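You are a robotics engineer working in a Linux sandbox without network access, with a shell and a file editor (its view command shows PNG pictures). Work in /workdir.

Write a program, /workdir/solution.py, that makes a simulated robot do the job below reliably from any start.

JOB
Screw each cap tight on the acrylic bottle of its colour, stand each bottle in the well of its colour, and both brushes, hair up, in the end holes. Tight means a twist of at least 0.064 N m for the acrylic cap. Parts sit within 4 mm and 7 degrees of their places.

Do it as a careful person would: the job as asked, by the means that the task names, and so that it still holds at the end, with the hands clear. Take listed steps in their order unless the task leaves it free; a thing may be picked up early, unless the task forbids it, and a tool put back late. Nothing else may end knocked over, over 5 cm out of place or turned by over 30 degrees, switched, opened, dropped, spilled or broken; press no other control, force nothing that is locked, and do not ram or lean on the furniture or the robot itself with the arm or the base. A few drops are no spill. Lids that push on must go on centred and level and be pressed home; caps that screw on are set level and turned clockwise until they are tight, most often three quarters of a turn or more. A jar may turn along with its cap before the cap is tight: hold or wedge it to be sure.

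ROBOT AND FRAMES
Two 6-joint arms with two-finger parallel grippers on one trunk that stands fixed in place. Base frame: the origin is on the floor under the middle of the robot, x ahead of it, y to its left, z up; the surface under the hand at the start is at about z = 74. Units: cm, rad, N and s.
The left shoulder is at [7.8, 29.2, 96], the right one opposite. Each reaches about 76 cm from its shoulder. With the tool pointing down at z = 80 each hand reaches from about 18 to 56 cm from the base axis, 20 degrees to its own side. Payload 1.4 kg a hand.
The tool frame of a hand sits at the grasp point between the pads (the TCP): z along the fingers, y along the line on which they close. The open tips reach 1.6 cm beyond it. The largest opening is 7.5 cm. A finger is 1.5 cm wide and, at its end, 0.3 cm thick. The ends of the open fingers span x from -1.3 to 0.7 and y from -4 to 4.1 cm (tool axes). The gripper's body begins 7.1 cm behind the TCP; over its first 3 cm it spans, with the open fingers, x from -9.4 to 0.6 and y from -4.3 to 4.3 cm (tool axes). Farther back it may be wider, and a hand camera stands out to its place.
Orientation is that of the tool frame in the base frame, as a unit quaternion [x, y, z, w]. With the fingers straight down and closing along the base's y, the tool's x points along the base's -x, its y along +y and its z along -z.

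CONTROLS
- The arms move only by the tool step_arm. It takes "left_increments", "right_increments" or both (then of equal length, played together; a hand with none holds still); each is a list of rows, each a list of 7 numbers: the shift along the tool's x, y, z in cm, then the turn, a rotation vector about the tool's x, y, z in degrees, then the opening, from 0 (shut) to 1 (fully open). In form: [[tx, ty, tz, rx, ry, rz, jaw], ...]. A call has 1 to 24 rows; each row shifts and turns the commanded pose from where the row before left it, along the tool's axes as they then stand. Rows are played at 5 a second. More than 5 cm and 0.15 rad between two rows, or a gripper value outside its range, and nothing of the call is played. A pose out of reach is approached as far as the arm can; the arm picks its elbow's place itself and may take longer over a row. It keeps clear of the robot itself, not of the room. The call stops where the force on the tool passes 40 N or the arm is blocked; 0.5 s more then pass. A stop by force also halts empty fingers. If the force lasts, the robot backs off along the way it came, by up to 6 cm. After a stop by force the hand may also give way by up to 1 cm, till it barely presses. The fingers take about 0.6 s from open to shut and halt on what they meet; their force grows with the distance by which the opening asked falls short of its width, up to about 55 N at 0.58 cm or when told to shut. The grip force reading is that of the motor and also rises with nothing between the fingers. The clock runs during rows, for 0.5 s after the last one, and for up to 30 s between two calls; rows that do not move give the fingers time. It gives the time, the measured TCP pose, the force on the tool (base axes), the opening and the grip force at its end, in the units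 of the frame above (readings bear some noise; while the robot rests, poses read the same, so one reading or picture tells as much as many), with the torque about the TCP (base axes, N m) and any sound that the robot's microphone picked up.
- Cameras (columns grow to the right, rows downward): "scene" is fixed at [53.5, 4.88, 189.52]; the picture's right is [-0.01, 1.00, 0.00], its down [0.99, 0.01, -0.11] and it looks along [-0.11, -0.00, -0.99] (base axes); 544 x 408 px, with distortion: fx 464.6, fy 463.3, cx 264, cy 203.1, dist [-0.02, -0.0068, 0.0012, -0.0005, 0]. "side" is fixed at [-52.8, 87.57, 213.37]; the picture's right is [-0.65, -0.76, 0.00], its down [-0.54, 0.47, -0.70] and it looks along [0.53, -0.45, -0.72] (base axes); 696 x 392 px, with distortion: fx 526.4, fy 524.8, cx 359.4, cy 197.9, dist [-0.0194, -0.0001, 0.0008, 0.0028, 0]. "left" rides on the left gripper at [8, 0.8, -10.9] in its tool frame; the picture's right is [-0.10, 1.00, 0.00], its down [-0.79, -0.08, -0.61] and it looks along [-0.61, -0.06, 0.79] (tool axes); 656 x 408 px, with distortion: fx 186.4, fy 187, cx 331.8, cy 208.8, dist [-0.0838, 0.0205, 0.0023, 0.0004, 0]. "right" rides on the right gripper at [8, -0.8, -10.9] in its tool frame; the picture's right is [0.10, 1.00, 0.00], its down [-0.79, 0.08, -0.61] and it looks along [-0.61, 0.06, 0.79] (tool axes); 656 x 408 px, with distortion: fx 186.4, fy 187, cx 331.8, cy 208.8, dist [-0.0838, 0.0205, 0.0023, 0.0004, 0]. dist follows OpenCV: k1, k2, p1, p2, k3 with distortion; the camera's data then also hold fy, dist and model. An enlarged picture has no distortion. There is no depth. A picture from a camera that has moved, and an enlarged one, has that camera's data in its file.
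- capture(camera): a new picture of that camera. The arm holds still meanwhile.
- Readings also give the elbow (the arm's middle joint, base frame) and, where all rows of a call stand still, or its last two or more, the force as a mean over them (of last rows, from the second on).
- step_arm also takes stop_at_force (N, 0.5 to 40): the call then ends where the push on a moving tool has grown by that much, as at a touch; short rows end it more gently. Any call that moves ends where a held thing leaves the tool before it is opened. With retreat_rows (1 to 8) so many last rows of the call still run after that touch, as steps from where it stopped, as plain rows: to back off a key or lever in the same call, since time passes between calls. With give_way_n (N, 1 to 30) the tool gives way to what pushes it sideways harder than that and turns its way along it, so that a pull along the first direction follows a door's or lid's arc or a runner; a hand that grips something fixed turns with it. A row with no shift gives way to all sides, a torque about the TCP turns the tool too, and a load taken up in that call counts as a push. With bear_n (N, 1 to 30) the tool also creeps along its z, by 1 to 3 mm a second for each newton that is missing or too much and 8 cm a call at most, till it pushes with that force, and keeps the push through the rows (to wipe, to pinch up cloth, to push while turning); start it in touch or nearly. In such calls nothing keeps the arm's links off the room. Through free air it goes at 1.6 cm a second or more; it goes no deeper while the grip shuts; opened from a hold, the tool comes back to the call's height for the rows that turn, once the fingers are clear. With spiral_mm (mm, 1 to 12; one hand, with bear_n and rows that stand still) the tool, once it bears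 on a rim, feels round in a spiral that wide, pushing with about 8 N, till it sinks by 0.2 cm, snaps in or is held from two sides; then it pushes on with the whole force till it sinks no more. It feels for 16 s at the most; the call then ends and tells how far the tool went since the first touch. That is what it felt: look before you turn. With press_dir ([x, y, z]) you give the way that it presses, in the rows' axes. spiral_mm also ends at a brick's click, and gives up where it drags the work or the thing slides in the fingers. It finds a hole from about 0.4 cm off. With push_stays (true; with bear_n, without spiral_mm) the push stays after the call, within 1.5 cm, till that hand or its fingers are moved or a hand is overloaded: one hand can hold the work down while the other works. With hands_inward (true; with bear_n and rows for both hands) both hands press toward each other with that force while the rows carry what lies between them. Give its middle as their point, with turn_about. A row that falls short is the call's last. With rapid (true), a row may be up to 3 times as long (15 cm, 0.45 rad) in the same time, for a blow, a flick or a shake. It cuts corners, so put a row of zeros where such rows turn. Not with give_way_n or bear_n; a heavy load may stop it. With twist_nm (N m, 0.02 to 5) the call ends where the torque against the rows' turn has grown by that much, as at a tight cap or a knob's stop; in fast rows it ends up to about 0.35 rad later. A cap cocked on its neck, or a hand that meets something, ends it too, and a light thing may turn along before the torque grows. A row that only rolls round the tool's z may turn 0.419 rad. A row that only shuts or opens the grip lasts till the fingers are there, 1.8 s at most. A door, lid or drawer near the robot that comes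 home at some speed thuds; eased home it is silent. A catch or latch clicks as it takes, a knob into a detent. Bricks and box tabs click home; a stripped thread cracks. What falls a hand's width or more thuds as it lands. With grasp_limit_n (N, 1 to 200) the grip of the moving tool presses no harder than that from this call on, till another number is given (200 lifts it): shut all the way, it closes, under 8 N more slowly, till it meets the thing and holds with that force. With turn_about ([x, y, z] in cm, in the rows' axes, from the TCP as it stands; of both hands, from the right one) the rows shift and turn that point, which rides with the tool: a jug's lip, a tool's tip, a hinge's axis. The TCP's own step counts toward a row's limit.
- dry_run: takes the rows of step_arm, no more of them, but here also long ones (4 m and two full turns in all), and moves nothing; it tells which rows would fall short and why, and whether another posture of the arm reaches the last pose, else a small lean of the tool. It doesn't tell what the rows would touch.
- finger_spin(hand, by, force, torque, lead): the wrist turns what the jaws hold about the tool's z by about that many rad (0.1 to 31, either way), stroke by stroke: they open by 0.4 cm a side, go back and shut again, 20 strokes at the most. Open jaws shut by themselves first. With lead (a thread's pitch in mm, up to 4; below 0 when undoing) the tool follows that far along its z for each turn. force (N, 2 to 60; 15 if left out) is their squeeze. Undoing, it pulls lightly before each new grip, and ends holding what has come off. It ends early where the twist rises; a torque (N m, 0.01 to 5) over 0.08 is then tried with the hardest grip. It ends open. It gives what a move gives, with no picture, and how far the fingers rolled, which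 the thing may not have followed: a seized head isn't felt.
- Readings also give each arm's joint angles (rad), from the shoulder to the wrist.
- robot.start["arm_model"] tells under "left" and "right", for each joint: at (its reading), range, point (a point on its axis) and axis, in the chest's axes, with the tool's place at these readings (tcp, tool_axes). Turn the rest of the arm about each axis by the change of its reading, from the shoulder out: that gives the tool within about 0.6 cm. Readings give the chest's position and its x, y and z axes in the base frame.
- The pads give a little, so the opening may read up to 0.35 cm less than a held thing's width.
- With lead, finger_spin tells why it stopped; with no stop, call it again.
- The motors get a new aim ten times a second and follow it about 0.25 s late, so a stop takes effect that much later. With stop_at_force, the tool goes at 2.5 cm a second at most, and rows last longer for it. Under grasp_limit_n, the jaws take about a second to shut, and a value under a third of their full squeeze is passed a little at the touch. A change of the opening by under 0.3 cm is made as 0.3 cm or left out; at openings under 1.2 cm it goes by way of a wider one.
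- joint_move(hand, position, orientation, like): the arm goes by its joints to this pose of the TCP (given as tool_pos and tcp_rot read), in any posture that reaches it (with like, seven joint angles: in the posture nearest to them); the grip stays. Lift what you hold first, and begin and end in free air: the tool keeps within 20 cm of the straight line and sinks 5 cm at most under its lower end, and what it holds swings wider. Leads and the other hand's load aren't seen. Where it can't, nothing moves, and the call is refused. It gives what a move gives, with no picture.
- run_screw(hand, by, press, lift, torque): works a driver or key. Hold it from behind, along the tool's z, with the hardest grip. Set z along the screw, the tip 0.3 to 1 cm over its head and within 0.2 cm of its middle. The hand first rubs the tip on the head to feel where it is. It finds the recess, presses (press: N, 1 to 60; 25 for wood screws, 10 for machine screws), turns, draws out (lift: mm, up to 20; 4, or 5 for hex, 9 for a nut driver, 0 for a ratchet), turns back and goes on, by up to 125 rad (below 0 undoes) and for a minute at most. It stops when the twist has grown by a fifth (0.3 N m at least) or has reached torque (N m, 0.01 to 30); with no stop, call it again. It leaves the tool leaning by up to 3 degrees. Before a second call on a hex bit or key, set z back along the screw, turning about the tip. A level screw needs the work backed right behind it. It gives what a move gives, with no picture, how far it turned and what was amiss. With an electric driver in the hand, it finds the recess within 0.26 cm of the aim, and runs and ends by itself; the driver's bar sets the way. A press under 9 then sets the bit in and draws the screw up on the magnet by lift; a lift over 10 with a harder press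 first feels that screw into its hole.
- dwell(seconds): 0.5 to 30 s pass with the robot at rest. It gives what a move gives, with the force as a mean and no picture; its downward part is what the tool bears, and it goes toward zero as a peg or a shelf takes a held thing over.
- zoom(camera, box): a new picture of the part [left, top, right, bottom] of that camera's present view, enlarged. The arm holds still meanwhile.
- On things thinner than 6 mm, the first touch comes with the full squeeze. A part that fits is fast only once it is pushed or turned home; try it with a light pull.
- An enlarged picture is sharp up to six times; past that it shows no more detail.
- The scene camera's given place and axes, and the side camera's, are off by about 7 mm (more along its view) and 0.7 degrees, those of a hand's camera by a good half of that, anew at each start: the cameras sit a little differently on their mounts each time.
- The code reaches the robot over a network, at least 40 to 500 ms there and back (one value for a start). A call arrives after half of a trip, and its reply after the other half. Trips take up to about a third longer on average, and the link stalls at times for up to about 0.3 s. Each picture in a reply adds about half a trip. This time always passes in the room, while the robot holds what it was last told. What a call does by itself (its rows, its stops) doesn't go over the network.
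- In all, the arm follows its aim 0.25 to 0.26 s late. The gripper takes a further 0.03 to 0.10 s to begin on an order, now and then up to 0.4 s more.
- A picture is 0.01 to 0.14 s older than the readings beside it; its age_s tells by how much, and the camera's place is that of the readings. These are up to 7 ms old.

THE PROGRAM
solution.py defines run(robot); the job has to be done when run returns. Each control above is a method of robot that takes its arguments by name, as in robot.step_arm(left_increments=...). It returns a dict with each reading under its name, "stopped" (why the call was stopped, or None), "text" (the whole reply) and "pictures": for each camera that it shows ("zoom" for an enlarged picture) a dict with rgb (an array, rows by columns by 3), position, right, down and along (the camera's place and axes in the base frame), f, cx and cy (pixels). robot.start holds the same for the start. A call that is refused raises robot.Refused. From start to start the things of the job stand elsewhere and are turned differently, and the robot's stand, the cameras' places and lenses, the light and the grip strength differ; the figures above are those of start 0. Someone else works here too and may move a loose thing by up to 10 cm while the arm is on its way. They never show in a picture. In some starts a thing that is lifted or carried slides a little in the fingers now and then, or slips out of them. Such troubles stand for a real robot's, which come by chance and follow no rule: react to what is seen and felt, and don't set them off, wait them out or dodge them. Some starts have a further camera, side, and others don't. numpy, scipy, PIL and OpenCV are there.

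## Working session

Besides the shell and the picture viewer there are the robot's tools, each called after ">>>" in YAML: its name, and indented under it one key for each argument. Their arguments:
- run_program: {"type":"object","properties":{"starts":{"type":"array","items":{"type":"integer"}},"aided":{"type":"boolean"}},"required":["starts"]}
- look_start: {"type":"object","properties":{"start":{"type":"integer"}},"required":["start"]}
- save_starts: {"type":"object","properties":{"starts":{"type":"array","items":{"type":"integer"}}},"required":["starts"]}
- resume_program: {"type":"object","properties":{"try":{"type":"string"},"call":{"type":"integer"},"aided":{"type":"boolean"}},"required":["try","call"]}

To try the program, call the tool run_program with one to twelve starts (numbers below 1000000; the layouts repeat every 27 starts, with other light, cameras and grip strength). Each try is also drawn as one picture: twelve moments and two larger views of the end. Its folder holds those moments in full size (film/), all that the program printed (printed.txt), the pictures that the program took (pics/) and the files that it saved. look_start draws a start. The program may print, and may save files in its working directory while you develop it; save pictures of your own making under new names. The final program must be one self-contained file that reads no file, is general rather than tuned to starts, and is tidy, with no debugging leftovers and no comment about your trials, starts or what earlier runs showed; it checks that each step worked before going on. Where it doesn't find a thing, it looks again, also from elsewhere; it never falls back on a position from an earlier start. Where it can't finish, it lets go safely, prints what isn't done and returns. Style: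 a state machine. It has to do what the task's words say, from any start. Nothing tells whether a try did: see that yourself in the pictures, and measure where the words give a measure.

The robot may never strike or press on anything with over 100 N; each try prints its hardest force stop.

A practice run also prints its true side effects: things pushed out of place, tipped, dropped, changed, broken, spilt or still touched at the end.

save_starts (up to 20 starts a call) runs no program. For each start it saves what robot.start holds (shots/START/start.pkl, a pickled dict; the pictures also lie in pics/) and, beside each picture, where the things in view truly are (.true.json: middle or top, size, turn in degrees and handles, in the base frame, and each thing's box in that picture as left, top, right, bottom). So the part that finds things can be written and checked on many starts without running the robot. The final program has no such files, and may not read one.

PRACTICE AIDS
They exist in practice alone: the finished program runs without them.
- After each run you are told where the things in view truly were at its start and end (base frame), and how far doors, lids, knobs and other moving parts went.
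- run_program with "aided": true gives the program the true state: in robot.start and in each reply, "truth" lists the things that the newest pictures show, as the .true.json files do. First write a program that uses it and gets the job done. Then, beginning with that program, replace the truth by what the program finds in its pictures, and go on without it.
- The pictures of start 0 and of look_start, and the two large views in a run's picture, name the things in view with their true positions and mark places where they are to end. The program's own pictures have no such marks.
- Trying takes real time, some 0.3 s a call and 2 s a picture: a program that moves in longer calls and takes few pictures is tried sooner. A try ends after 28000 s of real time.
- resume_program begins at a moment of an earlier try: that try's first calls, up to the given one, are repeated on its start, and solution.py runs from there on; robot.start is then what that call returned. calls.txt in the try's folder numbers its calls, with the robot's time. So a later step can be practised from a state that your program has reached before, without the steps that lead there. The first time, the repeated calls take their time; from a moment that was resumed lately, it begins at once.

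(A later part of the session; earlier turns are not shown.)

```bash
cd /workdir && cat parts/60_* parts/70_*
```

```text
# ------------------------------------------------------------------- scene

BOARD_HALF, BOARD_OFFSET = np.array([16.5, 40.0, 0.3]), -4.6
REST_HEIGHT, REST_BARS = 1.17, [4.1, 12.9]     # the rest on which the brushes lie, and where its bars cross them
CEILING = 86.0                          # above all that stands on the board, except for the brushes
EVERYWHERE = np.array([300.0, 300.0, 50.0])


class Scene:
    """What is known of the workplace."""

    def __init__(self, arms):
        self.arms, self.stand, self.board, self.hues, self.rests = arms, None, None, None, []
        self.caps = [Thing(CAP, paint) for paint in range(5)]
        self.bottles = [Thing(BOTTLE, paint) for paint in range(5)]
        self.brushes = [Thing(BRUSH), Thing(BRUSH)]

    def things(self):
        """A cap that is on its bottle counts as part of it."""
        loose = [cap for cap, bottle in zip(self.caps, self.bottles) if bottle.shape is BOTTLE]
        return self.bottles + self.brushes + loose

    def missing(self):
        return [thing for thing in self.things() if thing.middle is None]

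    def homes(self, thing):
        """Where the foot of a thing may be at the end."""
        return {CAPPED: self.stand.wells()[thing.paint or 0][None], BRUSH: self.stand.holes()}.get(thing.shape, [])

    def is_home(self, thing):
        return thing.middle is not None and thing.tilt() < 0.12 and any(
            norm(thing.at(0) - foot) < 0.9 for foot in self.homes(thing))

    def lay_rests(self):
        """Put in the bars of the rest under the brushes that lie on it."""
        for brush in self.brushes:
            if brush.middle is not None and brush.tilt() > 1.4 and brush.middle[2] > BOARD_Z + REST_HEIGHT \
                    and all(rest.distance(brush.at(REST_BARS)).min() > 1.0 for rest in self.rests):
                axes = about(2, np.arctan2(brush.axis[1], brush.axis[0]))
                self.rests += [Solid(bar * [1, 1, 0] + BOARD_Z * UP, axes, np.array([0.55, 2.4, 1.65]))
                               for bar in brush.at(REST_BARS)]

    def lay_board(self):
        self.board = Solid(self.stand.at([BOARD_OFFSET, 0, -BOARD_HALF[2]]), self.stand.axes, BOARD_HALF)

    def on_board(self, x, y, z):
        return self.board.centre * [1, 1, 0] + np.stack(grid(x, y, z), 1) @ self.board.axes.T

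    def inside_board(self, points):
        """How far points lie inside the board's rim."""
        return (BOARD_HALF - np.abs((points - self.board.centre) @ self.board.axes))[..., :2].min(-1)

    def support(self, points):
        return np.where(self.inside_board(points) > 0, BOARD_Z, TABLE_Z)

    def settled(self, thing):
        """A thing that stands about upright on the board or the table, set exactly so."""
        foot = thing.at(0) * [1, 1, 0] + self.support(thing.at(0)) * UP
        return thing.put(foot) if thing.tilt() < 0.1 and norm(foot - thing.at(0)) < 0.35 else thing

    def solids(self, without=()):
        """All that stands on the table."""
        found = [Solid(np.array([0, 0, TABLE_Z - EVERYWHERE[2]]), np.eye(3), EVERYWHERE)] + self.rests
        if self.stand is not None:
            found += [self.board] + self.stand.solids()
        return found + self.clutter(without)

    def clutter(self, without=()):
        return [solid for thing in self.things() if thing.middle is not None and thing not in without
                for solid in thing.solids()]

    def room_at(self, point):
        """How far a point is from anything known but the brushes' rest."""
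        return min(solid.distance(point) for solid in self.solids() if solid not in self.rests)

    def depth_of(self, goal):
        """How far the foot of a thing at a goal lies below the rim of a well, a hole or a neck."""
        return next(rise for rise in np.arange(0, 20, 0.05) if self.room_at(goal.at(0) + (rise + 0.02) * UP) > 0)

    def landmarks(self, eye):
        """Points on the edges of the stand and the board that an eye can see, and their tangents."""
        corners = self.on_board(*np.outer(BOARD_HALF[:2], [-1, 1]), BOARD_Z)[[0, 1, 3, 2, 0]]
        edges = [self.stand.edges(eye)]
        for start, end in zip(corners, corners[1:]):
            drop = (BOARD_Z - TABLE_Z) * UP * (np.cross(end - start, eye - start)[2] > 0)
            edges.append(straight_edge(start - drop, end - drop, int(norm(end - start))))
        points, tangents = (np.vstack(part) for part in zip(*edges))
        seen = in_sight(points, eye, self.solids())
        return points[seen], tangents[seen]

    def backdrop(self):
        """The space behind the board, where a leaflet or anything else may stand."""
        if self.board is None:
            return Solid(np.array([100.0, 0, 75]), np.eye(3), np.array([50.0, 150, 30]))
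        axes = self.board.axes @ about(1, 0.35)
        foot = self.on_board(BOARD_HALF[0] + 1.8, 0, TABLE_Z)[0]
        return Solid(foot + axes @ [40, 0, 14], axes, np.array([40.0, 150, 15]))

    def obstacles(self, arm, without=()):
        """All that an arm has to keep clear of while the other one is parked."""
        q = backward(arm.side, np.array([25.0, 15 * arm.side, 80]), TOOL_DOWN)
        shift = arm.pose(q)[0] - forward(arm.side, q)[0]
        robot = [Solid(np.array([3.5, 0, 81]) + shift, np.eye(3), np.array([11.9, 44, 3.4]))]
        robot += [Solid(arm_root(side) + shift, np.eye(3), np.array([5.5, 5.5, 16]), True) for side in (-1, 1)]
        return self.solids(without) + robot + [self.backdrop()]

    def other_arms(self, arm):
        return [Solid(centre, np.eye(3), np.full(3, radius), True)
                for other in self.arms if other is not arm and not other.parked
                for centre, radius in zip(*other.balls(other.q, other.gap)) if radius > 0.4]


def ceiling(height):
    return Solid(np.array([0, 0, height - EVERYWHERE[2]]), np.eye(3), EVERYWHERE)


def clearance(arm, q, gap, solids, load=None):
    """For each set of joint angles, how near the arm comes to the solids; 2 stands for anything more."""
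    centres, radii = arm.balls(q, gap, load)
    centres = np.ascontiguousarray(np.moveaxis(centres, -2, 0)).reshape(len(radii), -1, 3)
    gaps = np.full(centres.shape[1], 2.0)
    if len(gaps):
        low, high = centres.min(1) - radii[:, None] - 2, centres.max(1) + radii[:, None] + 2
        for solid in solids:
            reach = np.abs(solid.axes) @ solid.half
            near = np.all((low < solid.centre + reach) & (high > solid.centre - reach), -1)
            if near.any():
                gaps = np.minimum(gaps, (solid.distance(centres[near]) - radii[near, None]).min(0))
    return gaps.reshape(np.shape(q)[:-1])


def in_sight(points, eye, solids):
    steps = np.minimum(0.3 * 1.18 ** np.arange(30), 0.9 * norm(eye - points)[..., None])
    rays = points[..., None, :] + steps[..., None] * unit(eye - points)[..., None, :]
    clear = np.ones(points.shape[:-1], bool)
    for solid in solids:
        clear &= solid.distance(rays).min(-1) > -0.03
    return clear
# ---------------------------------------------------------------- planning

BACK_OFF, HOVER = 3.2, 1.6              # cm before a grasp, and above a place
JAW_ROOM, RELEASE_ROOM = 1.6, 0.9       # cm by which the jaws are wider than a thing, before and after holding it
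LEAST_ROOM, LEAST_CLEARANCE = 0.06, 0.15
AZIMUTHS = degrees(0, 345, 15)
TURNING_STEP = np.radians(10)
TUCKED = backward(1, arm_root(1) + [25, 0, 4], TOOL_DOWN)[1:]


@dataclass
class Transfer:
    """One way to take a thing to a goal."""
    arm: Arm
    thing: Thing
    goal: Thing
    held: Thing                         # the thing in tool axes
    width: float
    pick: np.ndarray                    # joint angles at the grasp
    cost: float
    onto: Thing = None                  # the bottle, if the goal is on its neck


def frame_of(axis):
    return np.stack([*across(axis), axis], -1)


def holds_of(thing):
    """Ways in which a thing can lie between the jaws: (the thing in tool axes, its width there, a cost)."""
    return [(replace(thing, middle=[0, 0, depth] + (thing.shape.length / 2 - height) * axis, axis=axis), width, fee)
            for height, depth, width, fee in thing.shape.grips
            for axis in about(1, degrees(-175, 180, 5)) @ -UP]


def pose_to_hold(thing, held, axes):
    """The tool pose nearest to the given axes at which what is held coincides with a thing."""
    axes = turn_onto(axes @ held.axis, thing.axis) @ axes
    return thing.middle - axes @ held.middle, axes


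def best_poses(arm, thing, holds, spare, solids, strictness=1.0):
    """For each hold, the cost and the joint angles of the best way to have the hand on a thing."""
    helds, widths, fees = (np.array(part)[:, None] for part in zip(*holds))
    frames = frame_of(np.array([held.axis for held in helds[:, 0]]))
    axes = frame_of(thing.axis) @ about(2, AZIMUTHS) @ inverse(frames)[:, None]
    tcp = thing.middle - apply(axes, np.array([held.middle for held in helds[:, 0]])[:, None])
    q = arm.joints(np.stack([tcp, tcp - BACK_OFF * axes[..., 2], tcp + 4.5 * UP, tcp + 8 * UP]), axes)
    if thing.shape is not BRUSH or thing.tilt() > 0.5:
        q[3] = np.where(joint_room(q[3])[..., None] > joint_room(q[2])[..., None].clip(0, 0.3), q[3], q[2])
    room, lean = joint_room(q).min(0), np.arccos(np.clip(-axes[..., 2, 2], -1, 1))
    clear = np.zeros(room.shape)
    for width in np.unique(widths):
        trial = (room > strictness * LEAST_ROOM) & (lean < 1.6) & (widths == width)
        clear[trial] = clearance(arm, q[:, trial], width + spare, solids + thing.solids()).min(0)
    cost = (3 * np.maximum(0.3 - room, 0) + 0.7 * np.maximum(1.0 - clear, 0) + 0.25 * lean + 0.3 * lean ** 2
            + 0.06 * np.abs(q[0, ..., 5]) + 0.1 * np.abs(q[0, ..., 4] - np.pi / 2) + fees)
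    cost = np.where(clear > strictness * LEAST_CLEARANCE, cost, np.inf)
    best = np.arange(len(holds)), cost.argmin(1)
    return cost[best], q[0][best]


def turning_arc(scene, arm, bottle, without):
    """Tool axes along a clockwise stroke round the cap of a bottle; None if there is little room for one."""
    outward = np.arctan2(*(bottle.middle - arm_root(arm.side))[1::-1])
    height, depth, width, _ = CAP_GRIP
    axes = tool_axes(outward - TURNING_STEP * np.arange(-12, 13), 0.0)
    q = arm.joints(bottle.at(CAP_TIGHT + height + depth + np.array([[0], [BACK_OFF]])), axes)
    free = joint_room(q).min(0) > 0.1
    free[free] = clearance(arm, q[0, free], width + JAW_ROOM, scene.obstacles(arm, without)) > 0.4
    runs = np.split(np.arange(len(free)), np.flatnonzero(np.diff(free)) + 1)
    longest = max(runs, key=lambda run: free[run].sum())
    return axes[longest[max(len(longest) // 2 - 8, 0):][:16]] if free[longest].sum() >= 13 else None


def turners(scene, bottle, without):
    """The arms that can turn the cap of a bottle where it stands, each with its stroke, the best first."""
    if bottle.tilt() > 0.1 or scene.inside_board(bottle.middle) < 2.2:
        return []
    arcs = [(arm, turning_arc(scene, arm, bottle, without)) for arm in scene.arms]
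    return sorted([(arm, arc) for arm, arc in arcs if arc is not None],
                  key=lambda option: 0.1 * abs(norm(bottle.middle - arm_root(option[0].side)) - 36) - len(option[1]))


def free_places(scene, thing, toward, count):
    """Free places on the board with their costs, the handiest for a thing on its way toward a point first."""
    feet = scene.on_board(np.arange(-13, 14, 2.0), np.arange(-36, 37, 2.0), BOARD_Z)
    solids = [solid for solid in scene.solids([thing]) if solid.half.max() < 30]
    room = np.min([solid.distance(feet + height * UP) for solid in solids for height in (0.5, 1.6)], axis=0)
    reach = [norm((feet - arm_root(side))[:, :2]) for side in (np.sign(thing.middle[1]), np.sign(toward[1]))]
    cost = (0.25 * np.maximum(7 - room, 0) + 0.15 * np.maximum(7 - scene.inside_board(feet), 0)
            + 0.1 * np.maximum(27 - feet[:, 0], 0) + 0.005 * (norm(feet - toward) + norm(feet - thing.middle)))
    order = np.argsort(cost + sum(0.05 * np.maximum(np.abs(r - 35) - 8, 0) for r in reach))
    chosen = []
    for i in order[room[order] > 3.4]:
        if len(chosen) < count and all(norm(feet[i] - other) > 5 for other, _ in chosen):
            chosen.append((feet[i], cost[i]))
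    return chosen


def stopovers(scene, thing, toward):
    """Poses in which a thing can be set down, with their costs: first none, then standing ones, then lying ones."""
    yield []
    if thing.shape is not BRUSH:
        yield [(thing.put(foot), cost) for foot, cost in free_places(scene, thing, toward, 22)]
    solids = [solid for solid in scene.solids([thing]) if solid.half.max() < 30]
    lying = [(replace(thing, middle=foot + thing.shape.radius * UP, axis=axis), cost + 1)
             for foot, cost in free_places(scene, thing, toward, 7) for axis in about(2, AZIMUTHS[::3]) @ [1.0, 0, 0]]
    yield [(pose, cost) for pose, cost in lying if min(s.distance(pose.balls()[0]).min() for s in solids) > 2.5]


def next_transfer(scene, thing, toward, goal=None, suits=None):
    """The first step of the cheapest way to take a thing to a goal, or else to any free place that suits."""
    holds = holds_of(thing)
    obstacles = [scene.obstacles(arm, [thing]) for arm in scene.arms]

    def ways(pose, spare):
        options = [best_poses(arm, pose, holds, spare, solids) for arm, solids in zip(scene.arms, obstacles)]
        return [np.concatenate(part) for part in zip(*options)]

    first, picks = ways(thing.as_gripped(), JAW_ROOM)
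    first = first + np.random.default_rng(thing.failures).uniform(0, 0.4 * thing.failures, len(first))
    poses, costs, fees, ends, best = [], [], [], [], None
    if goal is not None:
        poses, costs, fees, ends = [goal], [1.3 * ways(goal, RELEASE_ROOM)[0]], [0.0], [0.0]
    for more in stopovers(scene, thing, toward) if np.isfinite(first).any() else []:
        for pose, fee in more:
            poses, costs, fees = poses + [pose], costs + [ways(pose, JAW_ROOM)[0]], fees + [fee]
            ends.append(0.0 if goal is None and pose.tilt() < 0.1 and suits(pose) else np.inf)
        if not poses:
            continue
        table, left = np.array(costs), np.array(ends)
        for _ in range(2):
            left = np.minimum(left, (1 + (table[:, None] + table).min(2) ** 2 + fees + left).min(1))
        total = 1 + (first + table) ** 2 + (fees + left)[:, None]
        place, way = np.unravel_index(total.argmin(), total.shape)
        if np.isfinite(total[place, way]):
            arm, hold = divmod(way, len(holds))
            best = Transfer(scene.arms[arm], thing, poses[place], *holds[hold][:2], picks[way], total[place, way])
            if best.cost < (12 if more or thing.shape is BRUSH else 2.8):
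                break
    return best


def toward_capping(scene, bottle, cap):
    """The next transfer on the way to having a cap on its bottle, at a place where it can be turned."""
    def turnable(pose):
        return bool(turners(scene, pose, [bottle, cap]))

    if not turnable(bottle):
        return next_transfer(scene, bottle, bottle.middle if cap.middle is None else cap.middle, suits=turnable)
    if cap.is_askew():
        return next_transfer(scene, cap, bottle.middle, suits=lambda pose: True)
    goal = cap.put(bottle.at(CAP_SET))
    transfer = next_transfer(scene, cap, bottle.middle, goal)
    return transfer and replace(transfer, onto=bottle if transfer.goal is goal else None)


def toward_home(scene, thing):
    """The next transfer on the way to a bottle's well, or to the handier of the free holes."""
    free = [foot for foot in scene.homes(thing)
            if all(solid.distance(foot + 7.5 * UP) > 0 for solid in scene.clutter([thing]))]
    transfers = [next_transfer(scene, thing, foot, thing.put(foot)) for foot in free]
    return min(filter(None, transfers), key=lambda transfer: transfer.cost, default=None)


def handiest(scene, arm, goals):
    """Of some goals with their costs, the best for what a hand holds, and the joint angles there."""
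    solids, hold = scene.obstacles(arm), [(arm.load, arm.gap, 0.0)]
    options = [(*best_poses(arm, goal, hold, RELEASE_ROOM, solids, 0.3), goal, fee) for goal, fee in goals]
    cost, q, goal, _ = min(options, key=lambda option: option[0][0] + option[3])
    if np.isinf(cost[0]):
        raise Trouble(f"the {arm.name} hand can't set down the {goal.shape.name} as it holds it")
    return goal, q[0]


def make_room(scene, blocked):
    """A transfer that takes away a neighbour of a thing that no hand can get at."""
    def reachable(without):
        return any(np.isfinite(best_poses(arm, blocked.as_gripped(), holds_of(blocked), JAW_ROOM,
                                          scene.obstacles(arm, [blocked] + without))[0]).any() for arm in scene.arms)

    near = [thing for thing in scene.things() if thing is not blocked and thing.middle is not None
            and norm(thing.middle - blocked.middle) < 22 and not scene.is_home(thing)]
    near.sort(key=lambda thing: (not reachable([thing]), norm(thing.middle - blocked.middle)))
    for thing in near:
        transfer = next_transfer(scene, thing, thing.middle, suits=lambda pose: norm(pose.middle - blocked.middle) > 22)
        if transfer:
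            return transfer
    return None


def rise(arm, q, height):
    """Joint angles up from q until hand and load are above a height, giving way where the reach ends."""
    tcp, axes = arm.pose(q)
    centres, radii = arm.balls(q, arm.opening, arm.load)
    lift = max(height - (centres[:, 2] - radii).min(), 0)
    shifts = np.array(sorted(np.arange(-10, 16, 0.5), key=abs))[:, None] * unit((arm_root(arm.side) - tcp) * [1, 1, 0])
    options = arm.joints(tcp + np.linspace(0, lift, int(lift) + 2)[:, None, None] * UP + shifts, axes)
    fits = joint_room(options) > min(LEAST_ROOM, joint_room(q) - 0.005)
    return options[np.arange(len(options)), fits.argmax(1)] if fits.any(1).all() else None


def route(scene, arm, goal):
    """A path of joint angles to a goal: up, over everything, and down."""
    solids = scene.obstacles(arm) + scene.other_arms(arm)
    allowed = min(clearance(arm, np.array([arm.q, goal]), arm.opening, solids, arm.load).min() - 0.1, 0.2)
    for extra in (0, 2, 5, 9, 13):
        up, down = rise(arm, arm.q, CEILING + extra), rise(arm, goal, CEILING + extra)
        if up is None or down is None or \
                clearance(arm, np.vstack([up, down]), arm.opening, solids, arm.load).min() < allowed:
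            continue
        tucked = [np.append(q[0], TUCKED + [-0.02 * extra, 0, 0, 0, 0]) for q in (up[-1], down[-1])]
        for stations in ([up[-1], down[-1]], [up[-1], (tucked[0] + tucked[1]) / 2, down[-1]],
                         [up[-1], *tucked, down[-1]]):
            over = np.vstack([np.linspace(a, b, 30) for a, b in zip(stations, stations[1:])])
            clear = clearance(arm, over, arm.opening, solids + [ceiling(CEILING - 1.5)], arm.load)
            if clear.min() > min(1.0, clear[0] - 0.05, clear[-1] - 0.05):
                return np.vstack([up, over, down[::-1]])
    raise Trouble(f"no free way for the {arm.name} arm")


def parking(arm):
    return np.append(-np.pi / 2, TUCKED)


def viewpoints(scene, arm, target, distances, steepness, rng):
    """Joint angles, and the camera's places, at which a hand camera has a target in the clear part of its view."""
    count = 4000
    axes = tool_axes(rng.uniform(-2.2, 2.2, count), rng.uniform(-0.35, 1.2, count))
    axes = axes @ about(0, rng.uniform(-0.45, 0.45, count))
    eyes = target - axes @ unit([-0.2, 0, 1]) * rng.uniform(*distances, (count, 1))
    q = arm.joints(eyes - axes @ arm.camera.mount_place, axes)
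    usable = np.flatnonzero((joint_room(q) > 0.15) & (unit(eyes - target)[:, 2] > steepness))[:500]
    usable = usable[clearance(arm, q[usable], FULL_GAP, scene.obstacles(arm) + [ceiling(CEILING + 1)]) > 1.9]
    return q[usable], eyes[usable]
```

```bash
cd /workdir && cat parts/80_* parts/85_*
```

```text
# ----------------------------------------------------------------- finding


def locate_camera(scene, view, spread, rng):
    """Correct a view's camera pose by the stand and the board; gives the number of edge points that agree."""
    points, tangents = scene.landmarks(view.place)
    near = ((points - view.place) @ view.axes[:, 2] > 3) & np.all(np.abs(view.project(points) / view.size - 0.5) < 0.7, 1)
    points, tangents, spread = points[near], tangents[near], np.repeat(spread, 3)

    def outline(correction, view):
        turn = from_vector(correction[..., :3])
        return (points - view.place - correction[..., None, 3:]) @ turn + view.place, tangents @ turn, near[near]

    if len(points) < 20:
        return 0
    guess = search_outline([view], outline, np.zeros(6), spread, rng, 1500)
    fit = max((fit_outline([view], outline, guess + np.append(np.zeros(3), slip), 1.5 * spread, prior=np.zeros(6))
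               for slip in (scene.stand.slips() if spread[3] > 0.6 else np.zeros((1, 3)))), key=Fit.share)
    if fit.share() < 0.78 or fit.count() < 20:
        return 0
    view.axes, view.place = from_vector(fit.values[:3]) @ view.axes, view.place + fit.values[3:]
    view.covariance = fit.covariance
    return fit.count()


def fit_stand(stand, view, solids, spread, rng):
    """The stand where a view with a known camera shows it, or None."""
    points, tangents = stand.edges(view.place)
    clear = in_sight(points, view.place, solids + stand.solids())

    def outline(pose, _):
        turn = inverse(about(2, pose[..., 3]))
        return (points - stand.origin) @ turn + stand.origin + pose[..., None, :3], tangents @ turn, clear

    spread = np.array([spread, spread, 0.1 if spread < 0.6 else 0.001, 0.05 * spread])
    guess = search_outline([view], outline, np.zeros(4), spread, rng, 1000)
    fit = max((fit_outline([view], outline, guess + np.append(slip, 0), spread)
               for slip in (stand.slips() if spread[0] > 0.6 else np.zeros((1, 3)))), key=Fit.share)
    x, y, z = stand.origin + fit.values[:3]
    return Stand(x, y, stand.yaw + fit.values[3], z) if fit.share() > 0.55 and fit.count() > 24 else None


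@dataclass
class Sighting:
    """A thing fitted to pictures."""
    thing: Thing
    fit: Fit
    tint: np.ndarray                    # of its coloured parts
    painted: float                      # the share of these parts that has this tint
    strain: float                       # how far it is from where it was expected, in squared spreads

    def fits(self):
        return self.fit.share() > 0.66 and self.fit.count() > 20

    def is_sure(self):
        """A cap that doesn't show its coloured top has to fit all the better."""
        return self.fits() and (self.fit.share() > 0.8 if self.thing.is_overturned() else self.painted > 0.7)

    def is_absent(self):
        return self.fit.shown.sum() > 24 and self.fit.share() < 0.5 and self.painted < 0.45

    def merit(self):
        return self.fit.share() + 0.4 * self.painted + 0.03 * np.log(self.fit.count() + 1) - 0.008 * min(self.strain, 20)


def likeness(tints, tint=None):
    """From 0 to 1, how plainly tints show a colour, or the colour of a given tint."""
    return np.clip((norm(tints) - 0.2) / 0.2, 0, 1) * (tint is None or unit(tints) @ unit(tint) > 0.9)


def fit_thing(thing, views, solids, spread, rng=None, side=None, slack=0.001):
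    """Fit a thing to views. The spread is that of its shift to one side, to the other and along it, and of its tilts."""
    side = across(thing.axis)[0] if side is None else side
    frame, spread = np.array([side, np.cross(thing.axis, side), thing.axis]), np.array(spread)

    def pose(values):
        return thing.middle + values[..., :3] @ frame, unit(thing.axis + values[..., 3:] @ frame[:2])

    def outline(values, view):
        points, tangents, usable = thing.shape.outline(*pose(values), view.place)
        return points, tangents, usable & clear[view]

    clear = {view: in_sight(thing.shape.outline(thing.middle, thing.axis, view.place)[0], view.place, solids + [thing])
             for view in views}
    guess = np.zeros(5) if rng is None else search_outline(views, outline, np.zeros(5), spread, rng, 750)
    fit = fit_outline(views, outline, guess, spread, (6, 4, 3, 2.5), np.zeros(5),
                      [slack * view.scale_at(thing.middle) for view in views])
    middle, axis = pose(fit.values)
    tints = [np.zeros((1, 2))]
    for view in views:
        points, facing = thing.shape.paint_points(middle, axis, view.place)
        pixels = view.project(points)
        tints.append(sample(view.tint, pixels)[facing & view.shows(pixels) & in_sight(points, view.place, solids)])
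    tints = np.vstack(tints)
    tint = np.median(tints, axis=0)
    return Sighting(replace(thing, middle=middle, axis=axis), fit, tint, likeness(tints, tint).mean(),
                    np.sum((fit.values / spread) ** 2))


def resting_spread(thing, shift):
    """The spread for fitting a thing that rests on something and may be off by about a shift."""
    if abs(thing.axis[2]) > 0.995:
        return shift, shift, 0.08, 0.008, 0.008
    if abs(thing.axis[2]) < 0.1:
        return shift, 0.15, shift, 0.03 + 1.5 * shift / thing.shape.length, 0.03
    return shift, shift, 0.25, 0.15, 0.15


def showing(views, point, most=7):
    """The views that show a point largest."""
    views = [view for view in views if view.shows(view.project(point), 6) and (point - view.place) @ view.axes[:, 2] > 3]
    views = sorted(views, key=lambda view: -view.scale_at(point))[:most]
    return [view for view in views if view.scale_at(point) > 0.45 * views[0].scale_at(point)]


def fit_resting(thing, views, solids, shift, rng):
    """Fit a thing that rests on something, leaving out the worst views where several others agree."""
    first = fit_thing(thing, views, solids, resting_spread(thing, shift), rng, slack=0.15)
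    good = [view for view, shown, matched in zip(views, first.fit.shown, first.fit.matched) if matched > 0.6 * shown + 4]
    if max(2, 0.4 * len(views)) <= len(good) < len(views):
        return fit_thing(first.thing, good, solids, resting_spread(thing, 0.2), slack=0.15)
    return first


def resting_poses(scene, shape, point, overturned):
    """Middles and axes of the ways in which a thing of that shape may rest with a part of it near a point."""
    def raised(spots, height):
        return spots * [1, 1, 0] + np.outer(scene.support(spots) + height, UP)

    around = np.arange(-3, 4) * (0.4 if shape is CAP else 0.25)
    upright = raised(point + np.stack(grid(around, around, 0), 1), shape.length / 2)
    poses = [(middle, UP) for middle in upright] if shape is CAP or point[2] > BOARD_Z + 4 else []
    if point[2] < BOARD_Z + 4 and (overturned or shape is not CAP):
        azimuths = about(2, degrees(0, 358, 2 if shape is BRUSH else 10))[..., 0]
        for height in {CAP: [0.5, 1.6], BRUSH: [1, 3, 5, 7, 9, 11, 13, 18.6]}.get(shape, [0.4, 1.0, 6.5, 7.2, 8.0]):
            for rest in (0, REST_HEIGHT) if shape is BRUSH else (0,):
                poses += zip(raised(point + (shape.length / 2 - height) * azimuths, shape.radius + rest), azimuths)
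    if shape is CAP:
        outward = unit([-scene.inside_board(point + step) for step in np.eye(3)] + scene.inside_board(point))
        poses += [(middle, -UP) for middle in upright if overturned]
        poses += [(middle * [1, 1, 0] + (BOARD_Z + 0.95) * UP, unit(UP + slope * outward))
                  for middle in upright[np.abs(scene.inside_board(upright)) < 1.6] for slope in (0.25, 0.45)]
    return np.array(poses)


def likeliest(shape, poses, views, tint):
    """The one of some poses that suits the edges and a tint in the views best: its merit, and the thing."""
    merits = outline_merit(views, lambda trials, view: shape.outline(trials[:, 0], trials[:, 1], view.place), poses)
    for view in views:
        points, facing = shape.paint_points(poses[:, 0], poses[:, 1], view.place)
        pixels = view.project(points)
        painted = np.where(facing & view.shows(pixels), likeness(sample(view.tint, pixels), tint), 0.4)
        merits += 0.4 / len(views) * painted.mean(1)
    return merits.max(), Thing(shape, None, *poses[merits.argmax()])


def best_sighting(scene, shapes, point, views, rng, overturned):
    """The thing that explains best what the views show at a point, or None."""
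    views = showing(views, point)
    guesses = [likeliest(shape, poses, views, None) for shape in shapes if views
               for poses in np.array_split(resting_poses(scene, shape, point, overturned), 3)]
    guesses.sort(key=lambda guess: -guess[0])
    sightings = [fit_resting(thing, views, scene.solids(), 0.35, rng)
                 for merit, thing in guesses[:4] if merit > max(0.28, guesses[0][0] - 0.12)]
    best = max(sightings, key=Sighting.merit, default=None)
    if best and best.thing.shape is not CAP and best.thing.tilt() > 1:
        line, reach = best.thing, best.thing.shape.length
        for way in (1, -1):
            poses = np.array([(middle, way * line.axis) for middle in line.at(np.arange(0, reach, 0.2))])
            slid = likeliest(line.shape, poses, views, best.tint)[1]
            sightings.append(fit_resting(slid, showing(views, slid.middle) or views, scene.solids(), 0.15, None))
    return max(filter(Sighting.is_sure, sightings), key=Sighting.merit, default=None)


def vivid_spots(scene, views, height):
    """Points at a height above the board where the views agree on a colour that nothing known explains."""
    xs, ys = np.arange(-22, 27.1, 0.3), np.arange(-58, 58.1, 0.3)
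    points = scene.on_board(xs, ys, BOARD_Z + height)
    votes, count = np.zeros(len(points)), 0.6
    known = [solid.centre + cube(0, 1) * (solid.half + 0.2) @ solid.axes.T
             for solid in scene.solids() if solid.half.max() < 30 and solid not in scene.rests]
    for view in views:
        mask = np.zeros(view.rgb.shape[:2], np.float32)
        for corners in known:
            if ((corners - view.place) @ view.axes[:, 2]).min() > 1:
                cv2.fillConvexPoly(mask, cv2.convexHull(view.project(corners).astype(np.int32)), 1)
        pixels = view.project(points)
        shown = view.shows(pixels) & (sample(mask, pixels) < 0.5)
        votes, count = votes + shown * likeness(sample(view.tint, pixels)), count + shown
    chart = cv2.GaussianBlur((votes / count).reshape(len(xs), len(ys)), (0, 0), 1.5 if height < 4 else 3.0)
    peaks = np.flatnonzero((chart == cv2.dilate(chart, np.ones((11, 11)))) & (chart > 0.36))
    spots, merits = points[peaks], chart.ravel()[peaks]
    return spots[np.argsort(-merits - (scene.inside_board(spots) > -2))][:40]


def paint_of(scene, tint):
    """The well whose mark has a tint, or None."""
    cosines = scene.hues @ unit(tint)
    return int(cosines.argmax()) if cosines.max() > 0.85 and norm(tint) > 0.25 else None


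def identify(scene, sighting):
    """The missing thing that a sighting shows, or None."""
    seen, paint = sighting.thing, paint_of(scene, sighting.tint)
    kind = {BRUSH: scene.brushes, CAP: scene.caps}.get(seen.shape, scene.bottles)
    missing = [thing for thing in scene.missing() if thing in kind]
    if seen.shape is BRUSH:
        return missing[0] if missing and norm(sighting.tint) > 0.3 else None
    if seen.is_overturned() and len(missing) == 1:
        return missing[0]
    return next((thing for thing in missing if thing.paint == paint), None)


def refit(scene, thing, views, rng=None, screens=()):
    """The best sighting of a known thing at its place, in any shape that it may have; None if no view shows it."""
    views = showing(views, thing.middle)
    return max((fit_resting(scene.settled(thing).shaped(shape), views, scene.solids([thing]) + list(screens), 0.25, rng)
                for shape in thing.looks() if views), key=Sighting.merit, default=None)


def review(scene, views, rng):
    """Check the known things against the views; those that are gone become missing."""
    for thing in scene.things():
        sighting = thing.middle is not None and refit(scene, thing, views, rng)
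        if sighting and sighting.is_sure():
            thing.update(sighting.thing)
        elif sighting and sighting.is_absent():
            thing.middle = None


def search(scene, views, rng, overturned):
    """Look for the missing things in the views; gives the vivid spots that stay unexplained."""
    for thing in scene.missing():
        for foot in scene.homes(thing):
            if scene.room_at(foot + 7.5 * UP) > 0:
                sighting = refit(scene, thing.put(foot), views, rng)
                if thing.middle is None and sighting and sighting.is_sure() and identify(scene, sighting) is thing:
                    thing.update(sighting.thing)
    spots = []
    for height in (7.2, 1.8):
        for point in vivid_spots(scene, views, height):
            shapes = [shape for shape in [BOTTLE] + SCREWING + ([CAP, BRUSH] if height < 4 else [])
                      if any(shape in thing.looks() for thing in scene.missing())]
            if scene.room_at(point) > 0.5:
                sighting = best_sighting(scene, shapes, point, views, rng, overturned)
                thing = sighting and scene.room_at(sighting.thing.middle) > 0.3 and identify(scene, sighting)
                if thing:
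                    thing.update(sighting.thing)
                spots.append(point)
    return [point for point in spots if scene.room_at(point) > 1.5]
# ----------------------------------------------------------------- looking

STAND_COUNT = 130                       # edge points that make a view of the whole stand trustworthy


class Surveyor:
    """Moves the hands through free air, and uses the cameras to keep the scene up to date."""

    def __init__(self, robot):
        self.arms = [Arm(robot, name) for name in ("left", "right")]
        self.scene, self.overhead = Scene(self.arms), Camera(robot, "scene")
        self.rng = np.random.default_rng(0)
        self.located = {arm: [] for arm in self.arms}       # views that each arm's errors are learnt from

    def park(self, arm):
        if not arm.parked:
            arm.follow(route(self.scene, arm, parking(arm)))
            arm.parked = True

    def park_both(self):
        for arm in sorted(self.arms, key=lambda arm: -arm.side * arm.pose()[0][1]):
            self.park(arm)

    def move(self, arm, q, stride=3.0):
        """Take a hand to joint angles, with the other hand out of the way."""
        self.park(next(other for other in self.arms if other is not arm))
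        if arm.parked:
            arm.anchor()                # a stop of the other arm resets this one's commanded pose, too
        arm.follow(route(self.scene, arm, q), stride)

    def look_at(self, points, distances, earlier):
        """A picture of the points by the nearer hand, from another side than earlier ones; None if out of reach."""
        target = points.mean(0)
        arm = min(self.arms, key=lambda arm: norm(target - arm_root(arm.side)))
        q, eyes = viewpoints(self.scene, arm, target, distances, 0.55, self.rng)
        if not len(q):
            return None
        rays = unit(eyes - target)
        others = [unit(view.place - target) for view in earlier if view.shows(view.project(target))]
        novelty = np.min([np.full(len(q), 0.7)] + [angle_between(rays, other) for other in others], axis=0)
        self.move(arm, q[np.argmax(0.6 * rays[:, 2] - 0.12 * norm(q - arm.q) + novelty)])
        view = arm.camera.look(points)
        if locate_camera(self.scene, view, (0.012, 0.35), self.rng):
            self.located[arm].append(view)
        return view

    def look_down(self, points):
        """A picture by the overhead camera, with the arms masked."""
        view = self.overhead.look(points)
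        view.hidden = np.zeros(view.rgb.shape[:2], np.float32)
        for arm in self.arms:
            joints = np.vstack([*forward(arm.side, arm.q)[2], arm.camera.pose_at(arm.q)[0]])
            for centre in np.vstack([np.linspace(a, b, 9) for a, b in zip(joints, joints[1:])]):
                cv2.circle(view.hidden, view.project(centre).astype(int).tolist(), int(7 * view.scale_at(centre)), 1, -1)
        return view

    def stands_in_view(self, look):
        """Poses at which pictures show the stand, each with its picture."""
        for candidate in stand_candidates(look(np.stack(grid([20, 70], [-45, 45], BOARD_Z), 1))):
            view = look(candidate.corners(3))
            stand = fit_stand(candidate, view, [], 0.8, self.rng)
            if stand:
                yield stand, view

    def find_stand(self):
        """Look for the stand on its board from above and, failing that, with each hand."""
        scene = self.scene
        for arm in [None] + self.arms:
            if arm:
                self.move(arm, backward(arm.side, np.array([30, 12 * arm.side, 112]), tool_axes(-0.3 * arm.side, 0.8)))
            for scene.stand, view in self.stands_in_view(arm.camera.look if arm else self.look_down):
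                scene.lay_board()
                if locate_camera(scene, view, (0.012, 0.7), self.rng) > STAND_COUNT:
                    if not arm:
                        self.overhead.adopt(view)
                    return
            scene.stand = scene.board = None
        raise Trouble("the stand is not to be found")

    def follow_stand(self):
        """Find the stand anew if it has been moved on its board."""
        view = self.look_down(self.scene.stand.corners(3))
        if not fit_stand(self.scene.stand, view, self.scene.clutter(), 0.3, self.rng):
            self.scene.stand = next(self.stands_in_view(self.look_down), [self.scene.stand])[0]

    def calibrate(self, arm):
        """Learn an arm's errors from pictures of the stand in many postures."""
        stand, postures = self.scene.stand, []
        views = self.located[arm] = []
        arm.errors = arm.USUAL_ERRORS
        for _ in range(16):
            target = stand.at([0, self.rng.uniform(-4, 4), DECK_HEIGHT])
            q, eyes = viewpoints(self.scene, arm, target, (21, 30), 0.6, self.rng)
            q = q[stand.local(eyes)[:, 0] < 4]
            if not len(q):
                continue
            apart = norm((q[:, None] - postures) * [2, 1, 1, 1, 1.5, 0.7]).min(1) if postures else -norm(q - q.mean(0))
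            postures.append(q[apart.argmax()])
            self.move(arm, postures[-1])
            view = arm.camera.look(stand.corners(4 if len(views) < 2 else 2))
            if locate_camera(self.scene, view, (0.015, 0.4) if views else (0.05, 1.5), self.rng) > STAND_COUNT:
                views.append(view)
                if arm.calibrate(views) < 2.5 and len(views) >= 8:
                    return
        raise Trouble(f"the {arm.name} hand's camera doesn't make out the stand")

    def sweep(self):
        """Pictures of the board and the table round it, from above and by both hands."""
        scene, views = self.scene, []
        self.park_both()
        self.follow_stand()
        tiles = [self.look_down(scene.on_board([x - 14, x + 14], [y - 16, y + 16], BOARD_Z))
                 for x, y in zip(*grid([-10, 10], [-42, -14, 14, 42]))]
        for view in tiles:
            locate_camera(scene, view, (0.002, 0.15), self.rng)
        for y, x in zip(*grid([-42, -21, 0, 21, 42], [-9, 9])):
            view = self.look_at(scene.on_board([x - 13, x + 13], [y - 13, y + 13], BOARD_Z + 2), (26, 33), views)
            views += [view] if view else []
        return tiles + views

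    def survey(self, views=()):
        """Check all known things and look for the others; where a spot stays unclear, from nearer by."""
        scene, views = self.scene, list(views) + self.sweep()
        for arm in self.arms:
            self.located[arm] = self.located[arm][:8] + self.located[arm][8:][-16:]
            arm.calibrate(self.located[arm])
        review(scene, views, self.rng)
        for spot in search(scene, views, self.rng, False)[:6]:
            if scene.missing() and scene.room_at(spot) > 1.5:
                near = []
                for _ in range(3):
                    near += filter(None, [self.look_at(cube(spot, 7), (20, 26), near)])
                search(scene, near, self.rng, True)
        if scene.missing():
            search(scene, views, self.rng, True)
```

```bash
cd /workdir && cat parts/90_* parts/95_*
```

```text
# ------------------------------------------------------------------ skills

GRIP_FORCE, HARDEST_GRIP = 22, 200      # N
SEATING_PUSH = 7
TURNING_PUSH, HARDEST_PUSH = 27, 33     # N; the push wedges a bottle on the board, so that it doesn't turn along
TWIST, PROVING_TWIST = 0.05, 0.075      # N m at which a stroke ends
PITCH = 0.3                             # cm that a cap sinks in one turn
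TCP = np.zeros(3)


class Worker(Surveyor):
    """Takes things, sets them down and turns caps, checking each step by camera and by feel."""

    def come_over(self, arm, q, place):
        """Take a hand high above joint angles, and check that the things round a place are still there."""
        way = rise(arm, q, CEILING)
        if way is None:
            raise Trouble(f"the {arm.name} arm can't come down there")
        self.move(arm, way[-1])
        view = arm.camera.look(np.vstack([cube(place, 11), cube(arm.pose()[0], 3)]))
        for thing in self.scene.things():
            if thing.middle is not None and norm(thing.middle - place) < 24:
                sighting = refit(self.scene, thing, [view], self.rng, arm.load_solids())
                if sighting and sighting.is_absent():
                    thing.middle = None
                    raise Trouble(f"{thing} is no longer where it was")
        return view

    def inspect(self, arm, thing, view=None, shapes=None):
        """Measure a resting thing from close by."""
        view = view or arm.camera.look(thing.corners(1))
        solids, guess = self.scene.solids([thing]) + arm.load_solids(), self.scene.settled(thing)
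        for shift in (0.25, 0.8):
            sighting = max((fit_thing(guess.shaped(shape), [view], solids, resting_spread(guess, shift), self.rng)
                            for shape in shapes or thing.looks()), key=Sighting.merit)
            if sighting.fits():
                return thing.update(sighting.thing)
        thing.middle = None
        raise Trouble(f"{thing} is not to be seen where it should be")

    def inspect_load(self, arm, view):
        """Measure how a thing lies in the fingers; gives how far its ends have slid."""
        before, pose = arm.load, arm.pose()
        sightings = [fit_thing(before.carried(*pose), [view], [], spread, self.rng, pose[1][:, 1])
                     for spread in ((0.06, 0.1, 0.1, 0.008, 0.015), (0.1, 0.5, 0.6, 0.02, 0.2))]
        best = sightings[int(sightings[1].fit.count() > 1.15 * sightings[0].fit.count())]
        if not best.fits():
            raise Trouble(f"{before} is not to be seen in the fingers")
        arm.load = best.thing.seen_from(*pose)
        return norm(arm.load.at([0, before.shape.length]) - before.at([0, before.shape.length])).max()

    def approach(self, arm, tcp, axes, thing, width):
        """Bring the open jaws to just short of a grasp."""
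        q = arm.joints(tcp - BACK_OFF * axes[:, 2], axes)
        self.come_over(arm, q, thing.middle)
        arm.grip(width + JAW_ROOM, GRIP_FORCE)
        self.move(arm, q, 2.0)

    def close_on(self, arm, tcp, axes, thing, width, force):
        arm.settle(arm.glide(tcp, axes, 0.8), 0.09, TCP)
        arm.grip(0, force)
        if abs(arm.gap + 0.1 - width) > 0.4:
            raise Trouble(f"the fingers have missed {thing}")

    def pick(self, transfer):
        arm, thing = transfer.arm, transfer.thing
        tcp, axes = arm.pose(transfer.pick)
        self.approach(arm, tcp, axes, thing, transfer.width)
        for _ in range(3):
            self.inspect(arm, thing)
            planned, (tcp, axes) = tcp, pose_to_hold(thing.as_gripped(), transfer.held, axes)
            if clearance(arm, arm.joints(tcp, axes), arm.gap, self.scene.obstacles(arm, [thing])) < -0.15:
                raise Trouble(f"there is no room for the fingers at {thing}")
            if norm(tcp - planned) < 0.35:
                break
            arm.glide(tcp - BACK_OFF * axes[:, 2], axes)
        self.close_on(arm, tcp, axes, thing, transfer.width, GRIP_FORCE)
        held = thing.seen_from(*arm.pose())
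        arm.load = replace(held, middle=held.middle * [1, 0, 1], axis=unit(held.axis * [1, 0, 1]))
        thing.middle = None

    def bring(self, arm, goals):
        """Carry the load to a little above the handiest of some goals; gives that goal."""
        for _ in range(4):
            goal, q = handiest(self.scene, arm, goals)
            tcp, axes = arm.pose(q)
            above = arm.joints(tcp + (self.scene.depth_of(goal) + HOVER) * UP, axes)
            if self.inspect_load(arm, self.come_over(arm, above, goal.middle)) < 0.5:
                self.move(arm, above, 2.0)
                return goal
        raise Trouble(f"{arm.load} keeps sliding in the fingers")

    def line_up(self, arm, goal, onto, height):
        """Measure the load and its goal in one picture until one hangs over the other; gives the tool's goal."""
        scene = self.scene
        for _ in range(4):
            load = arm.load.carried(*arm.pose())
            target = onto.corners(0.5) if onto else cube(goal.at(scene.depth_of(goal)), 5 * scene.is_home(goal))
            view, seen = arm.camera.look(np.vstack([load.corners(0.8), target])), goal
            self.inspect_load(arm, view)
            if onto:
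                self.inspect(arm, onto, view, [BOTTLE])
                seen = goal.put(onto.at(CAP_SET))
            elif scene.is_home(goal):
                stand = fit_stand(scene.stand, view, scene.clutter() + arm.load_solids(), 0.25, self.rng)
                if stand is None:
                    raise Trouble("the stand is not to be seen where it should be")
                seen = goal.put(stand.at(scene.stand.local(goal.at(0))))
            tcp, axes = pose_to_hold(seen, arm.load, arm.pose()[1])
            if norm((arm.load.carried(*arm.pose()).at(0) - seen.at(0))[:2]) < 0.4:
                return tcp, axes
            arm.settle(arm.glide(tcp + height * UP, axes), 0.15, arm.load.at(0))
        raise Trouble(f"{arm.load} can't be lined up with its place")

    def lower(self, arm, goal, onto):
        """Take the load down to its goal; if it meets a rim, lift it and line it up anew."""
        depth = self.scene.depth_of(goal)
        stages = [(0.2, 0), (0, SEATING_PUSH)] if onto else [(depth - 0.9, 0)] * int(depth > 1) + [(-0.12, 0)]
        for _ in range(4):
            tcp, axes = self.line_up(arm, goal, onto, depth + HOVER)
            arm.settle(arm.glide(tcp + (depth + 0.35) * UP, axes, 0.6), 0.07 if depth else 0.2, arm.load.at(0))
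            for height, push in stages:
                arm.glide(tcp + height * UP, axes, 0.4, push)
                lag = arm.pose()[0][2] - tcp[2] - height
                if lag > (0.15 if push else 0.5):
                    break
            else:
                return
            arm.glide(tcp + (depth + HOVER) * UP, axes)
        raise Trouble(f"{arm.load} doesn't go into its place")

    def let_go(self, arm):
        """Open the fingers a little and draw them back."""
        tcp, axes = arm.pose()
        arm.load = None
        arm.grip(arm.gap + RELEASE_ROOM)
        arm.glide(tcp - BACK_OFF * axes[:, 2], axes)

    def place(self, arm, thing, goals, onto=None):
        goal = self.bring(arm, goals)
        if onto:
            onto.capping = True
        self.lower(arm, goal, onto)
        if onto:
            onto.update(onto.shaped(LOOSE))
        else:
            thing.update(goal)
        self.let_go(arm)
        self.inspect(arm, onto or thing)

    def stroke(self, arm, tcp, arc, push, twist):
        """Press the gripped cap down and turn it along an arc; gives the angle and whether the twist ended it."""
        sinking = np.outer(np.arange(len(arc)) * TURNING_STEP * PITCH / (2 * np.pi), UP)
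        path = arm.joints(tcp - sinking, arc)
        arm.follow(path[:1], push=push)
        stopped = arm.send(arm.aims_along(path, 2.0, 0.125, push), twist_nm=twist)
        if stopped and "torque" not in stopped:
            raise Trouble(f"the {arm.name} arm was stopped: {stopped}")
        angle = norm(to_vector(arm.pose()[1] @ arc[0].T))
        if not stopped:
            arm.follow(path[-1:])
        arm.grip(CAP_GRIP[2] + JAW_ROOM)
        if stopped:
            arm.anchor()
        arm.follow(arm.joints(tcp, arc[min(int(angle / TURNING_STEP), len(arc) - 1)::-1]))
        return angle, bool(stopped)

    def tighten(self, bottle, arm, arc):
        """Turn a cap stroke by stroke until the twist rises, and then prove it tight with a harder twist."""
        height, depth, width, _ = CAP_GRIP
        self.approach(arm, bottle.at(bottle.shape.rim + height + depth), arc[0], bottle, width)
        left, push, proving = (bottle.shape.rim - CAP_TIGHT) * 2 * np.pi / PITCH, TURNING_PUSH, False
        for _ in range(16):
            self.inspect(arm, bottle, shapes=SCREWING)
            tcp = bottle.at(bottle.shape.rim + height + depth)
            self.close_on(arm, tcp, arc[0], bottle, width, HARDEST_GRIP)
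            steps = 3 if proving else int(abs(left) / TURNING_STEP) + 3
            angle, stopped = self.stroke(arm, tcp, arc[:steps + 1], push, PROVING_TWIST if proving else TWIST)
            if proving and stopped:
                break
            left, push, proving = left - angle, min(push + 2 * proving, HARDEST_PUSH), stopped
        else:
            raise Trouble(f"the cap on {bottle} doesn't come tight")
        arm.glide(tcp + BACK_OFF * UP, arc[0])
        self.inspect(arm, bottle, shapes=SCREWING)
        if bottle.shape not in SCREWING[-2:]:
            raise Trouble(f"the cap on {bottle} has stuck before it is down")
        bottle.update(bottle.shaped(CAPPED))
        bottle.capping = False
# ----------------------------------------------------------- state machine

MOST_FAILURES, MOST_STEPS, MOST_SEARCHES = 5, 240, 3


class State(Enum):
    START, SURVEY, CHOOSE, PICK, PLACE, TIGHTEN, RECOVER, VERIFY, FINISH, DONE = range(10)


class Job:
    """Each state is a method of the same name that gives the next state."""

    def __init__(self, robot):
        self.robot, self.worker = robot, Worker(robot)
        self.scene, self.state = self.worker.scene, State.START
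        self.calibrated, self.early_views = [], []
        self.transfer, self.origin, self.turning, self.subject = None, None, None, None
        self.searches = 0                   # surveys since anything was last moved
        self.setbacks = 0                   # troubles since a step last went well

    def run(self):
        for step in range(MOST_STEPS + 2):
            if step == MOST_STEPS or self.setbacks > 2 * MOST_FAILURES:
                self.state = State.FINISH
            try:
                self.state = getattr(self, self.state.name.lower())()
            except (Trouble, self.robot.Refused) as trouble:
                print(f"{self.state.name}: {trouble}")
                self.setbacks += 1
                if self.subject:
                    self.subject.failures += 1
                self.state, self.subject = State.DONE if self.state is State.FINISH else State.RECOVER, None
            if self.state is State.DONE:
                break
        for line in self.undone() or ["All caps are tight, and all bottles and brushes stand in their places."]:
            print(line)

    def start(self):
        worker = self.worker
        for arm in worker.arms:
            arm.anchor()
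        worker.park_both()
        self.scene.stand = self.scene.board = None
        worker.find_stand()
        for arm in worker.arms[::-1]:
            worker.calibrate(arm)
        self.early_views = [view for views in worker.located.values() for view in views]
        self.scene.hues = self.scene.stand.hues(self.early_views)
        return State.SURVEY

    def survey(self):
        self.searches += 1
        views, self.early_views = self.early_views, []
        self.worker.survey(views)
        self.scene.lay_rests()
        return State.SURVEY if self.scene.missing() and self.searches < MOST_SEARCHES else State.CHOOSE

    def choose(self):
        """Caps come first, then the wells, then the brushes; what can't be done now is passed over."""
        scene, self.subject = self.scene, None
        usable = [thing for thing in scene.things() if thing.middle is not None and thing.failures < MOST_FAILURES]
        for bottle in usable:
            if bottle.capping and bottle.shape is not BOTTLE:
                self.turning = next(iter(turners(scene, bottle, [bottle])), None)
                if self.turning:
                    self.subject = bottle
                    return State.TIGHTEN
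        bottles = [bottle for bottle in scene.bottles if bottle in usable]
        pairs = [(bottle, scene.caps[bottle.paint]) for bottle in bottles
                 if bottle.shape is BOTTLE and scene.caps[bottle.paint] in usable or bottle.shape is not BOTTLE and bottle.capping]
        homeless = [thing for thing in usable if len(scene.homes(thing)) and not thing.capping and not scene.is_home(thing)]
        for plan, cases in ((toward_capping, pairs), (toward_home, [(t,) for t in homeless if t.shape is not BRUSH]),
                            (toward_home, [(t,) for t in homeless if t.shape is BRUSH])):
            for transfer in chain((plan(scene, *case) for case in cases),
                                  (make_room(scene, thing) for case in cases for thing in case if thing in usable)):
                if transfer:
                    self.transfer, self.subject, self.origin = transfer, transfer.thing, replace(transfer.thing)
                    return State.PICK
        return State.VERIFY

    def pick(self):
        self.searches = 0
        self.worker.pick(self.transfer)
        return State.PLACE

    def place(self):
        transfer = self.transfer
        self.worker.place(transfer.arm, transfer.thing, [(transfer.goal, 0.0)], transfer.onto)
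        self.setbacks = 0
        return State.CHOOSE

    def tighten(self):
        self.searches = 0
        self.worker.tighten(self.subject, *self.turning)
        self.setbacks = 0
        return State.CHOOSE

    def recover(self):
        self.free_hands()
        return State.START if self.scene.hues is None else State.SURVEY

    def free_hands(self):
        """Set down what a hand still holds, and take the open fingers away from whatever they are at."""
        worker = self.worker
        for arm in worker.arms:
            if arm.parked:
                continue
            arm.anchor()
            if arm.load is not None and arm.gap > 0.5 and self.setbacks < 3:
                origin = self.origin
                places = [option for options in stopovers(self.scene, origin, origin.middle) for option in options]
                worker.place(arm, self.transfer.thing, places + [(origin, 0.0)] * (not origin.is_askew()))
            elif arm.opening == 0:
                worker.let_go(arm)

    def verify(self):
        views, stand = [], self.scene.stand
        self.subject = None
        for y in (-10, 10, 0):
            views += filter(None, [self.worker.look_at(cube(stand.at([0, y, 7]), 10), (27, 34), views)])
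        review(self.scene, views, self.worker.rng)
        return State.SURVEY if self.undone() and self.searches < MOST_SEARCHES else State.FINISH

    def finish(self):
        self.free_hands()
        self.worker.park_both()
        return State.DONE

    def undone(self):
        scene = self.scene
        lines = [f"Not done: the cap on {bottle} is not tight." for bottle in scene.bottles
                 if bottle.shape is not CAPPED or bottle.capping]
        return lines + [f"Not done: {thing} is not in its place." for thing in scene.bottles + scene.brushes
                        if not scene.is_home(thing)]


def run(robot):
    Job(robot).run()
```

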